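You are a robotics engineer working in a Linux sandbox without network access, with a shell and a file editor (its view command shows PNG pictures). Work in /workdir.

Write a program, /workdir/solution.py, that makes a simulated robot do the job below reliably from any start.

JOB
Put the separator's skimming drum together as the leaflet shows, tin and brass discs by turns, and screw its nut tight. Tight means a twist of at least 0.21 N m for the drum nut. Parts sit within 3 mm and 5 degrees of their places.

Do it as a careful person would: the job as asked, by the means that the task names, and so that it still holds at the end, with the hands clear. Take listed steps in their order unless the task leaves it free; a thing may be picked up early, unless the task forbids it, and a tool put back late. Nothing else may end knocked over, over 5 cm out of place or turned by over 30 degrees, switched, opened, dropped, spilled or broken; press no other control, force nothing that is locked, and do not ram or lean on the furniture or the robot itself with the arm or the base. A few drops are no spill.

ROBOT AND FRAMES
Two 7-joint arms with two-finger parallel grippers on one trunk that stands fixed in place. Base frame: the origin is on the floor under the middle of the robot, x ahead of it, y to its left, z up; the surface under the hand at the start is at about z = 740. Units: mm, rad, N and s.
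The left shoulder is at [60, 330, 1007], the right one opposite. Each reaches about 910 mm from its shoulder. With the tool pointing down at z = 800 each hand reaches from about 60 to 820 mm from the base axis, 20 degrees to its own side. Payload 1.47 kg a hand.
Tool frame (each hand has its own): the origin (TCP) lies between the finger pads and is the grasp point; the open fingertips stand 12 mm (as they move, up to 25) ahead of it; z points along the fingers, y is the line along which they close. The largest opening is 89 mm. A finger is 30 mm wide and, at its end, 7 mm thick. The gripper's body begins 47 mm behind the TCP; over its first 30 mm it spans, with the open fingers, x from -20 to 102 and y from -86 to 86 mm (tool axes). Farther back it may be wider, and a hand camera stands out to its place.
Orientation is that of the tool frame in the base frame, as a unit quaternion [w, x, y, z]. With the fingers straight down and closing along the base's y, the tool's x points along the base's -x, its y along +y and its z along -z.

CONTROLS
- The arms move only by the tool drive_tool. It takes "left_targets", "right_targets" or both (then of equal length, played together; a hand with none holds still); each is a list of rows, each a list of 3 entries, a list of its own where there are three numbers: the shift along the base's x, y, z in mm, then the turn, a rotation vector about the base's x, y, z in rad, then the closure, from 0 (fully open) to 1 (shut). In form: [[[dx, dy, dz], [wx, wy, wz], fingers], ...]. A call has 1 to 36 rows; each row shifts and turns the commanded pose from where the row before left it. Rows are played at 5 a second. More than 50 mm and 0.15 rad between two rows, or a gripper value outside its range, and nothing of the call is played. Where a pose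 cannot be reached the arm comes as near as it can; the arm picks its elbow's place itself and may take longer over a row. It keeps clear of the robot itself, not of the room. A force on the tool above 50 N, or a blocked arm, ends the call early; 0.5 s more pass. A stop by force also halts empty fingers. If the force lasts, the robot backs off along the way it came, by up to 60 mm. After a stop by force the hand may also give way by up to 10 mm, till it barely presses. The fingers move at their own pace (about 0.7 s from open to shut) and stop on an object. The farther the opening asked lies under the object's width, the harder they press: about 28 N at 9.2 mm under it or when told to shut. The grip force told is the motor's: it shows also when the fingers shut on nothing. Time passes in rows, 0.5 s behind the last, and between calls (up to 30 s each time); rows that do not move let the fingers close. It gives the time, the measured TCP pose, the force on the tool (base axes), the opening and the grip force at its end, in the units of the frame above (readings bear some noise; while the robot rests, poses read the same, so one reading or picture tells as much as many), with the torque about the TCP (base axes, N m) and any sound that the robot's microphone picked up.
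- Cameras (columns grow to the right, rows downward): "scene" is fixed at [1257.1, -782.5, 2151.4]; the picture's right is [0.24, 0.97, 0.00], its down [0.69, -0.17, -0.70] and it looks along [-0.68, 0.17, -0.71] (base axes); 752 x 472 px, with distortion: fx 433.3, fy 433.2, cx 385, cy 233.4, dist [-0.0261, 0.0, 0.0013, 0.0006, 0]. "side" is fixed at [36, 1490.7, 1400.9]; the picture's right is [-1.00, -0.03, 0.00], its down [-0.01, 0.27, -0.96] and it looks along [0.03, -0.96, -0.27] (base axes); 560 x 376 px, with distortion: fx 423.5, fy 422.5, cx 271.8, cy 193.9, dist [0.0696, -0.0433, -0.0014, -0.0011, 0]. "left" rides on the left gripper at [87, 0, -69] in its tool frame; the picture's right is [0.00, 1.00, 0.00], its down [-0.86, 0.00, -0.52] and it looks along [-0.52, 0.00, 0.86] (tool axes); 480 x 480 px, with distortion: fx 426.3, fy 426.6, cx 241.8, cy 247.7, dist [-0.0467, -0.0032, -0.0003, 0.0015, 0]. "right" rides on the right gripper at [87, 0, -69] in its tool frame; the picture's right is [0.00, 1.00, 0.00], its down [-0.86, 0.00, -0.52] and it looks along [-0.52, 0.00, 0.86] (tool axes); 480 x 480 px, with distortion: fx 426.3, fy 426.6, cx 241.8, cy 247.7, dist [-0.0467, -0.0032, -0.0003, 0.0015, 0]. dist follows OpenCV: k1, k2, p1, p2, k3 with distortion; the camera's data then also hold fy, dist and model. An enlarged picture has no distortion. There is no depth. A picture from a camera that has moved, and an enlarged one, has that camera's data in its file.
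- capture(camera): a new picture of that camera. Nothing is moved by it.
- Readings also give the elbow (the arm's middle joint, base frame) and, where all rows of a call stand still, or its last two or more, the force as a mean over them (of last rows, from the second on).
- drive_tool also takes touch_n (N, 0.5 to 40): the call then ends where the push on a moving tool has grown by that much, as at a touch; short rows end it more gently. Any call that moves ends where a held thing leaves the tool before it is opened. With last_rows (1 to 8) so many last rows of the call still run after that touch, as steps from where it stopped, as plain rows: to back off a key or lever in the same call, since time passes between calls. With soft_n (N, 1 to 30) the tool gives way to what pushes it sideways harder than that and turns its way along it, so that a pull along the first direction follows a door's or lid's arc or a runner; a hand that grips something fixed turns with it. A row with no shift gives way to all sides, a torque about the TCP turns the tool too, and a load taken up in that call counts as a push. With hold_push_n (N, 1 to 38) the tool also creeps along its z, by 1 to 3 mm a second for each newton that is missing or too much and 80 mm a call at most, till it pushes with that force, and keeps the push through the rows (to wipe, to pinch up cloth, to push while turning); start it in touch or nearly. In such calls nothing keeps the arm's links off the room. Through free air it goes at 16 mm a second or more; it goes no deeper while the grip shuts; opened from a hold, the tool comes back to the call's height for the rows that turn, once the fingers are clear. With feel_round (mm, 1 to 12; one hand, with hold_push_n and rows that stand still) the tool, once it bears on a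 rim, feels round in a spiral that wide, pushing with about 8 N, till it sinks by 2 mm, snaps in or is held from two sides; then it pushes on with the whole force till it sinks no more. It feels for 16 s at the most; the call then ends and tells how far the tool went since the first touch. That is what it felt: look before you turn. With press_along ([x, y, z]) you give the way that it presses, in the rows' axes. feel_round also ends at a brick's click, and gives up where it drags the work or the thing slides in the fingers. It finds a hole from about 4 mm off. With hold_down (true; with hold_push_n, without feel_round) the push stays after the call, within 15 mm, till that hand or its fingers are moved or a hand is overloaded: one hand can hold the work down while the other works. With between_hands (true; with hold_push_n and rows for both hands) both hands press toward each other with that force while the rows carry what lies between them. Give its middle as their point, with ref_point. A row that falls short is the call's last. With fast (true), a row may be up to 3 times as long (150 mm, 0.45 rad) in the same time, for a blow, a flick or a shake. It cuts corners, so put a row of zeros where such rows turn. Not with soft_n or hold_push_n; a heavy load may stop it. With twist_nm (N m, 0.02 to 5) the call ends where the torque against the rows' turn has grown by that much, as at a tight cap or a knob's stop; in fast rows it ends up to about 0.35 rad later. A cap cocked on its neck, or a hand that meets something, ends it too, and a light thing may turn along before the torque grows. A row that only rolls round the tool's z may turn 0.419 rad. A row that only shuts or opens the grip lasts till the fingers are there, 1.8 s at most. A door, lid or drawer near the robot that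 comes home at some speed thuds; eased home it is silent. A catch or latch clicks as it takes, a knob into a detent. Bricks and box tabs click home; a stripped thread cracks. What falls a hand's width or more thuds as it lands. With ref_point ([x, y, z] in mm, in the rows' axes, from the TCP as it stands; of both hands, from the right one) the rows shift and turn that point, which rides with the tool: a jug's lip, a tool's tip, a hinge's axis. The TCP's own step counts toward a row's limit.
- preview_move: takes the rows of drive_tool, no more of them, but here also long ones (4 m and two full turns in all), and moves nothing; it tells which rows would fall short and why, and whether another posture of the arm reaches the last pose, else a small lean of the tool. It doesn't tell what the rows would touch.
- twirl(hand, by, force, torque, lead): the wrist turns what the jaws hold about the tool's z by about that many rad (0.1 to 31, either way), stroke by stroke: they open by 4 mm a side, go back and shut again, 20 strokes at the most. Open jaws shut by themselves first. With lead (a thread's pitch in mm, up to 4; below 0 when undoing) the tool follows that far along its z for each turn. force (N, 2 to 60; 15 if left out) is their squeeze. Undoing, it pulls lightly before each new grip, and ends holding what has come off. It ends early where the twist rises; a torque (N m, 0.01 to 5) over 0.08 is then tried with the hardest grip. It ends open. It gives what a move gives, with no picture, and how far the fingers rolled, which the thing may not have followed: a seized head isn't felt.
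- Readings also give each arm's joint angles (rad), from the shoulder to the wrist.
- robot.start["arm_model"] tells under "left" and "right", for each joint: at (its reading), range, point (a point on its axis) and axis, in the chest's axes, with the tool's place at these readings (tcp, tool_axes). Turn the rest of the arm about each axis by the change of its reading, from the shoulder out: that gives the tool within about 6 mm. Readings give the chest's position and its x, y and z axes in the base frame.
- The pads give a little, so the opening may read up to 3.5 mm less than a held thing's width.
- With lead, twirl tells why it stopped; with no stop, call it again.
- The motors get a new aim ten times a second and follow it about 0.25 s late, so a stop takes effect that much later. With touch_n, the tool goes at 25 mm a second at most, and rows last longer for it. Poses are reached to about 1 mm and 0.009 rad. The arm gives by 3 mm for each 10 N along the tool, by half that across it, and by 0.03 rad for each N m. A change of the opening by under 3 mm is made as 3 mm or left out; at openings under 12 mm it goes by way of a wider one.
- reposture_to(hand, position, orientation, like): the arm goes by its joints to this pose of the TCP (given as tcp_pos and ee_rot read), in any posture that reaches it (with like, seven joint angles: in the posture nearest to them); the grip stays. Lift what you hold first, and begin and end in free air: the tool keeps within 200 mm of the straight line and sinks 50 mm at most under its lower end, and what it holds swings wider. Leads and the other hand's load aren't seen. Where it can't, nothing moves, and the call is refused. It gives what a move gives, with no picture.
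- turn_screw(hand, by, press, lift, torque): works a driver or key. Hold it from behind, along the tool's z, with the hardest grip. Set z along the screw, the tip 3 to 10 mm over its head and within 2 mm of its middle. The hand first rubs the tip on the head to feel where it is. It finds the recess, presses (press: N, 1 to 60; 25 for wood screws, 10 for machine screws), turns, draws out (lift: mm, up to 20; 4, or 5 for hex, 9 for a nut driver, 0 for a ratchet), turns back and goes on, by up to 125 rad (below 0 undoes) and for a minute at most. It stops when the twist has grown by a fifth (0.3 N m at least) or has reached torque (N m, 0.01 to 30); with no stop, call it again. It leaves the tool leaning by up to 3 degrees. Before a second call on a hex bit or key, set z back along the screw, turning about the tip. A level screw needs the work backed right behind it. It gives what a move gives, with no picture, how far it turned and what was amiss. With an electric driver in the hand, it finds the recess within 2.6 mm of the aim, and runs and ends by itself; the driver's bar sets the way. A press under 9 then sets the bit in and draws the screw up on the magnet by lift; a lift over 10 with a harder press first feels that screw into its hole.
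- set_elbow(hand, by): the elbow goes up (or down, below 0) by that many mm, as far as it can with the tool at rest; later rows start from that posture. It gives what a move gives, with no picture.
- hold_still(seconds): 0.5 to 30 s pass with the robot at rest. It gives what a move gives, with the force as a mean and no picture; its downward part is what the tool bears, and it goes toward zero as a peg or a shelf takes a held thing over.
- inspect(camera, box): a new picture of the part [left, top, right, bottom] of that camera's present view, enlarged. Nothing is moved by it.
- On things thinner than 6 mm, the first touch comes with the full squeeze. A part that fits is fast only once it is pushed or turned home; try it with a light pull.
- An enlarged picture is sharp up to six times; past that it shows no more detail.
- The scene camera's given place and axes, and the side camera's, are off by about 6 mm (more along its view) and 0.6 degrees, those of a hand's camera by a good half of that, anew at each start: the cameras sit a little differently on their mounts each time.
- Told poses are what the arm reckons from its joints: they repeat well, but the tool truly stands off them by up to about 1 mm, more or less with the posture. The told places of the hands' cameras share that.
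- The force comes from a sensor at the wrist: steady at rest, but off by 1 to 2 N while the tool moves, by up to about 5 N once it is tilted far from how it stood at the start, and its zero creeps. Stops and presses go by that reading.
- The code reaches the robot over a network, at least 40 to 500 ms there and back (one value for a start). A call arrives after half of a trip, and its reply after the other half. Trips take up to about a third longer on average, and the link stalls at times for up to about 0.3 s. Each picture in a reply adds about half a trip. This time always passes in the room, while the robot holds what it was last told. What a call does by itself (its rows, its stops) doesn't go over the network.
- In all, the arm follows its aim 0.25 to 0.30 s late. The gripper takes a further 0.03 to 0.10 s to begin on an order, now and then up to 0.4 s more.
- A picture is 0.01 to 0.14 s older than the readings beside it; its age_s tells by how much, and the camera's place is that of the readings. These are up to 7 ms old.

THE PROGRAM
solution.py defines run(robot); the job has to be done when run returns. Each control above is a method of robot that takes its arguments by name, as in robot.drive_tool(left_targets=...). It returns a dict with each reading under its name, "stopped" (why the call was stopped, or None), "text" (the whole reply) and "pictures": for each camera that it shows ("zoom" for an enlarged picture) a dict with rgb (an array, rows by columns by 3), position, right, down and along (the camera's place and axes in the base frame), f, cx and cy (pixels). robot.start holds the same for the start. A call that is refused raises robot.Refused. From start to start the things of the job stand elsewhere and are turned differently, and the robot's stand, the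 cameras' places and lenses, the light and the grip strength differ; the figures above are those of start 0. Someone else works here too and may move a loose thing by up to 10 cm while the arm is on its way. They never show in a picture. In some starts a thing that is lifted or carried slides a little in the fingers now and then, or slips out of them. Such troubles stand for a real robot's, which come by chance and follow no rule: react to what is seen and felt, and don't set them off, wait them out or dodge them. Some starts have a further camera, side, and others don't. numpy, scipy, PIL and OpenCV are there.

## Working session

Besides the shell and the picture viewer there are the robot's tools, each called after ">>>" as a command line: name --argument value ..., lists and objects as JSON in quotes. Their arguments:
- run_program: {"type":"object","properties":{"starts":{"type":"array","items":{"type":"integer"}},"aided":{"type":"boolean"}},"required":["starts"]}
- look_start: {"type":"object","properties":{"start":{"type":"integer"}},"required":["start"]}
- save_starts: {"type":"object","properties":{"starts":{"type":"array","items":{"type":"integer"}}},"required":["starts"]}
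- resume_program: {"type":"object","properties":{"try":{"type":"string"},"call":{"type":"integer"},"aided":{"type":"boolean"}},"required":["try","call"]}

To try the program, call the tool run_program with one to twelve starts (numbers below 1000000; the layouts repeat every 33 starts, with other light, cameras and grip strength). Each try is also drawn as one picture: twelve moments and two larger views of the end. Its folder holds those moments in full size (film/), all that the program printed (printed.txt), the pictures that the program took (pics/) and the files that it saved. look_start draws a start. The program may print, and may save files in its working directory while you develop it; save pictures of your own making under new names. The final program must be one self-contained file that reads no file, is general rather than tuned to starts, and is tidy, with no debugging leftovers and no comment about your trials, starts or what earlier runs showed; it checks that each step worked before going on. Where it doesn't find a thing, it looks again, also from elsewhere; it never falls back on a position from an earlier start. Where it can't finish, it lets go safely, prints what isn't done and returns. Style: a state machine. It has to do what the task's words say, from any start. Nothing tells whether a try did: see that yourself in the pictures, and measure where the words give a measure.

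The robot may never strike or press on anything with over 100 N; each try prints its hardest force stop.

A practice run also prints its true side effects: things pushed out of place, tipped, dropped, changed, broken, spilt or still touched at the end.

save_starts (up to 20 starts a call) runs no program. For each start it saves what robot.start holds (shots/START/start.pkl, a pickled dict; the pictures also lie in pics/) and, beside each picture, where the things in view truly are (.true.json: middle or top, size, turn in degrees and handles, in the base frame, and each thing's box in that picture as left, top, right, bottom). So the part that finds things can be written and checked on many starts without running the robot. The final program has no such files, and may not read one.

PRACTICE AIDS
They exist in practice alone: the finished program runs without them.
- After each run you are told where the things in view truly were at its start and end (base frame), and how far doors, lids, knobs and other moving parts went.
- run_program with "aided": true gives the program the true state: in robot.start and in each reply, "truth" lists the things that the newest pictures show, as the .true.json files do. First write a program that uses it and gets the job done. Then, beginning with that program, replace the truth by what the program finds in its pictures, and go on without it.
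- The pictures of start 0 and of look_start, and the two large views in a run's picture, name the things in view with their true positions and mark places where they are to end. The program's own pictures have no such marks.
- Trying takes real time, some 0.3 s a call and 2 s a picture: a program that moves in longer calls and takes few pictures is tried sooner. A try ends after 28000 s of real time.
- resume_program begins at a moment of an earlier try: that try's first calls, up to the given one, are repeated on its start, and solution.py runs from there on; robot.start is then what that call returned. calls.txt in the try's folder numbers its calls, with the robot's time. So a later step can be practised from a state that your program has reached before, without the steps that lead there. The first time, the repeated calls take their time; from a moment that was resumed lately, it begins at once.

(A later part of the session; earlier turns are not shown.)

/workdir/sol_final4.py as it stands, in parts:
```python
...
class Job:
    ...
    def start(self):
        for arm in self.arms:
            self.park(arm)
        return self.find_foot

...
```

View /workdir/view/sheet.png

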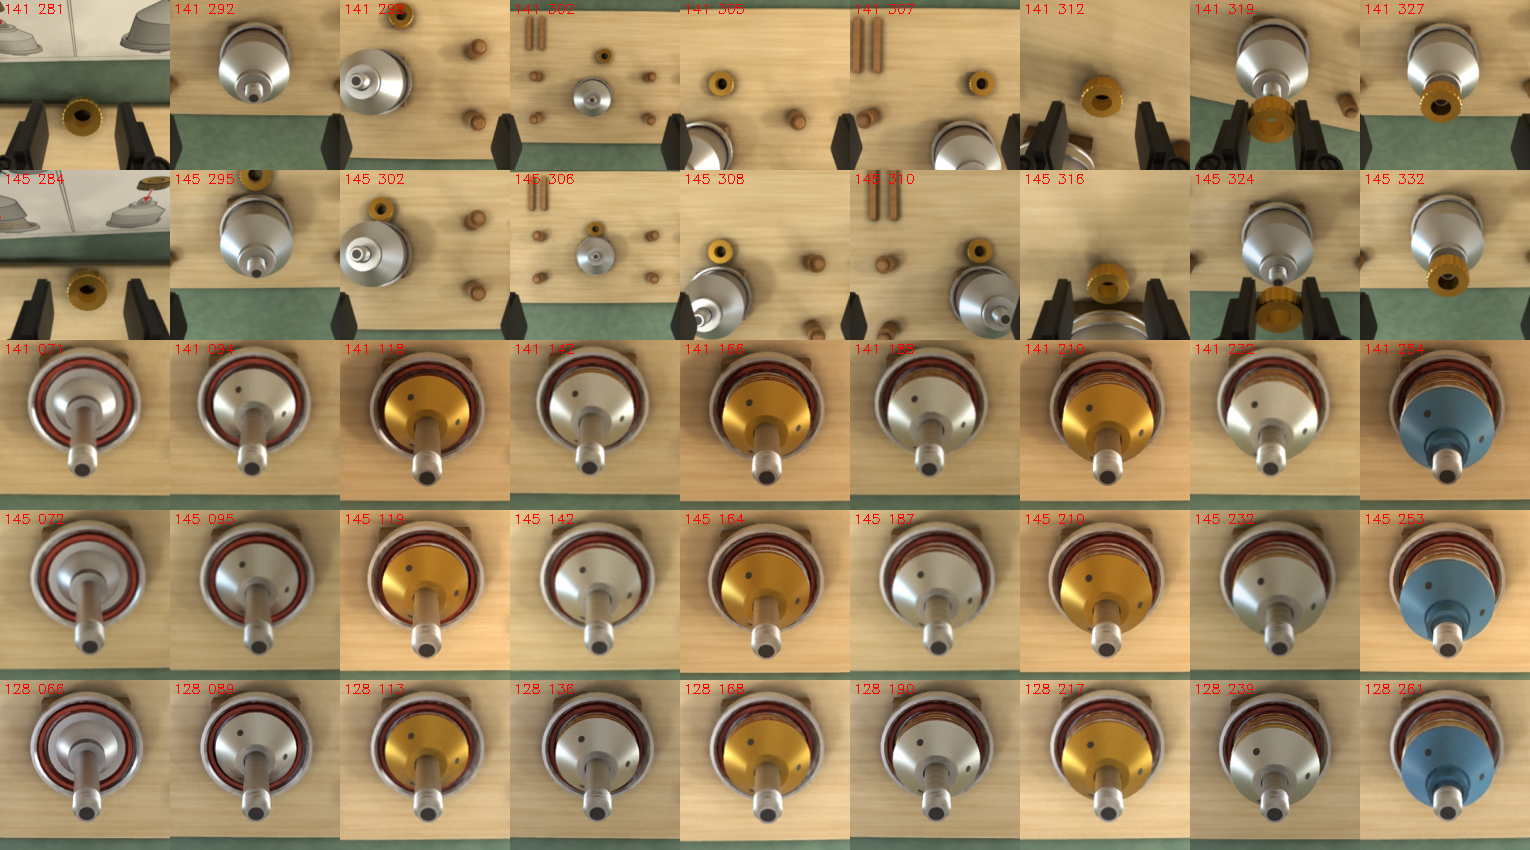

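```bash
cd /workdir && cat > solution.py <<'E'
def run(robot):
    print(robot.start["stopped"])
    print([l for l in robot.start["text"].splitlines() if "torque" in l or "roll" in l or "sound" in l])
E
```

```text
(no output)
```

>>> resume_program --try "059_start146" --call 279 --aided true

```text
start 146: the program ran to its end; ended at 535 s after 0 calls; force stops 0; side effects: none; picture: runs/060_start146/film.png
truly, at the start (base frame, mm): sealing ring middle [730.0, 80.0, 762.0], turned -90.0 degrees; tin disc middle [555.0, 75.0, 775.0], turned -90.0 degrees; brass disc middle [555.0, -155.0, 775.0], turned -90.0 degrees; tin disc middle [555.0, 165.0, 775.0], turned -90.0 degrees; brass disc middle [555.0, -245.0, 775.0], turned -90.0 degrees; tin disc middle [640.0, 75.0, 775.0], turned -90.0 degrees; brass disc middle [640.0, -155.0, 775.0], turned -90.0 degrees; tin disc middle [640.0, 165.0, 775.0], turned -90.0 degrees; dividing disc middle [640.0, -245.0, 779.0], turned -90.0 degrees; drum hood middle [757.0, -183.0, 781.0], turned 92.0 degrees; drum nut middle [768.0, -61.0, 758.0], turned -43.0 degrees; drum foot middle [600.0, -40.0, 800.0], turned -90.0 degrees; drying board middle [640.0, -40.0, 763.0], turned -90.0 degrees
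truly, at the end (base frame, mm): sealing ring middle [600.0, -41.0, 774.0], turned -99.0 degrees; tin disc middle [600.0, -40.0, 794.0], turned -91.0 degrees; tin disc middle [600.0, -40.0, 810.0], turned -90.0 degrees; tin disc middle [600.0, -40.0, 786.0], turned -91.0 degrees; brass disc middle [600.0, -40.0, 790.0], turned -91.0 degrees; tin disc middle [600.0, -40.0, 802.0], turned -90.0 degrees; dividing disc middle [600.0, -40.0, 818.0], turned -91.0 degrees; drum hood middle [600.0, -39.0, 805.0], turned 92.0 degrees; drum nut middle [600.0, -40.0, 841.0], turned -75.0 degrees; drum foot middle [600.0, -40.0, 800.0], turned -90.0 degrees; drying board middle [640.0, -40.0, 763.0], turned -90.0 degrees; wrapped apple cheese middle [530.0, -10.0, 556.0], turned -90.0 degrees; skimming drum leaflet middle [916.0, -150.0, 873.0], turned -89.0 degrees; work kitchen light switch middle [901.0, 460.0, 1100.0], turned to 14.0 degrees (shut 0.0, open 14.0); key dish middle [765.0, 690.0, 856.0], turned -77.0 degrees; hall light switch middle [901.0, 555.0, 1100.0], turned to 14.0 degrees (shut 0.0, open 14.0)
truly, parts that move: work kitchen light switch turns from 0 (shut) to 14 (open) degrees: 14 at the start, 14 to 14 on the way, 14 at the end; hall light switch turns from 0 (shut) to 14 (open) degrees: 14 at the start, 14 to 14 on the way, 14 at the end; shoe brush drawer slides from 0 (shut) to 192 (open) mm: 0 at the start, 0 to 0 on the way, 0 at the end; brown mailer back wall turns from 90 (shut) to 0 (open) degrees: 0 at the start, 0 to 0 on the way, 0 at the end; brown mailer front wall turns from 90 (shut) to 0 (open) degrees: 0 at the start, 0 to 0 on the way, 0 at the end; brown mailer lid turns from 90 (shut) to 0 (open) degrees: 0 at the start, 0 to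 0 on the way, 0 at the end
the twist at the wrist rose to the torque asked for
['left_wrist_torque: [0.08, -0.03, 0.0]', 'right_wrist_torque: [-0.06, -0.02, -0.01]', 'fingers rolled: 10.385', 'stopped: the twist at the wrist rose to the torque asked for']
```

```bash
cd /workdir && cp sol_final4.py solution.py && cmp solution.py runs/059_start147/solution.py && echo "solution.py is the file that ran" && wc -l solution.py
```

```text
solution.py is the file that ran
1258 solution.py
```

```bash
cd /workdir && cmp solution.py runs/059_start147/solution.py && echo "same as the file that ran" && python3 -m py_compile solution.py && wc -l solution.py && cat runs/053_start*/printed.txt runs/059_start*/printed.txt | wc -c
```

```text
same as the file that ran
1258 solution.py
0
```

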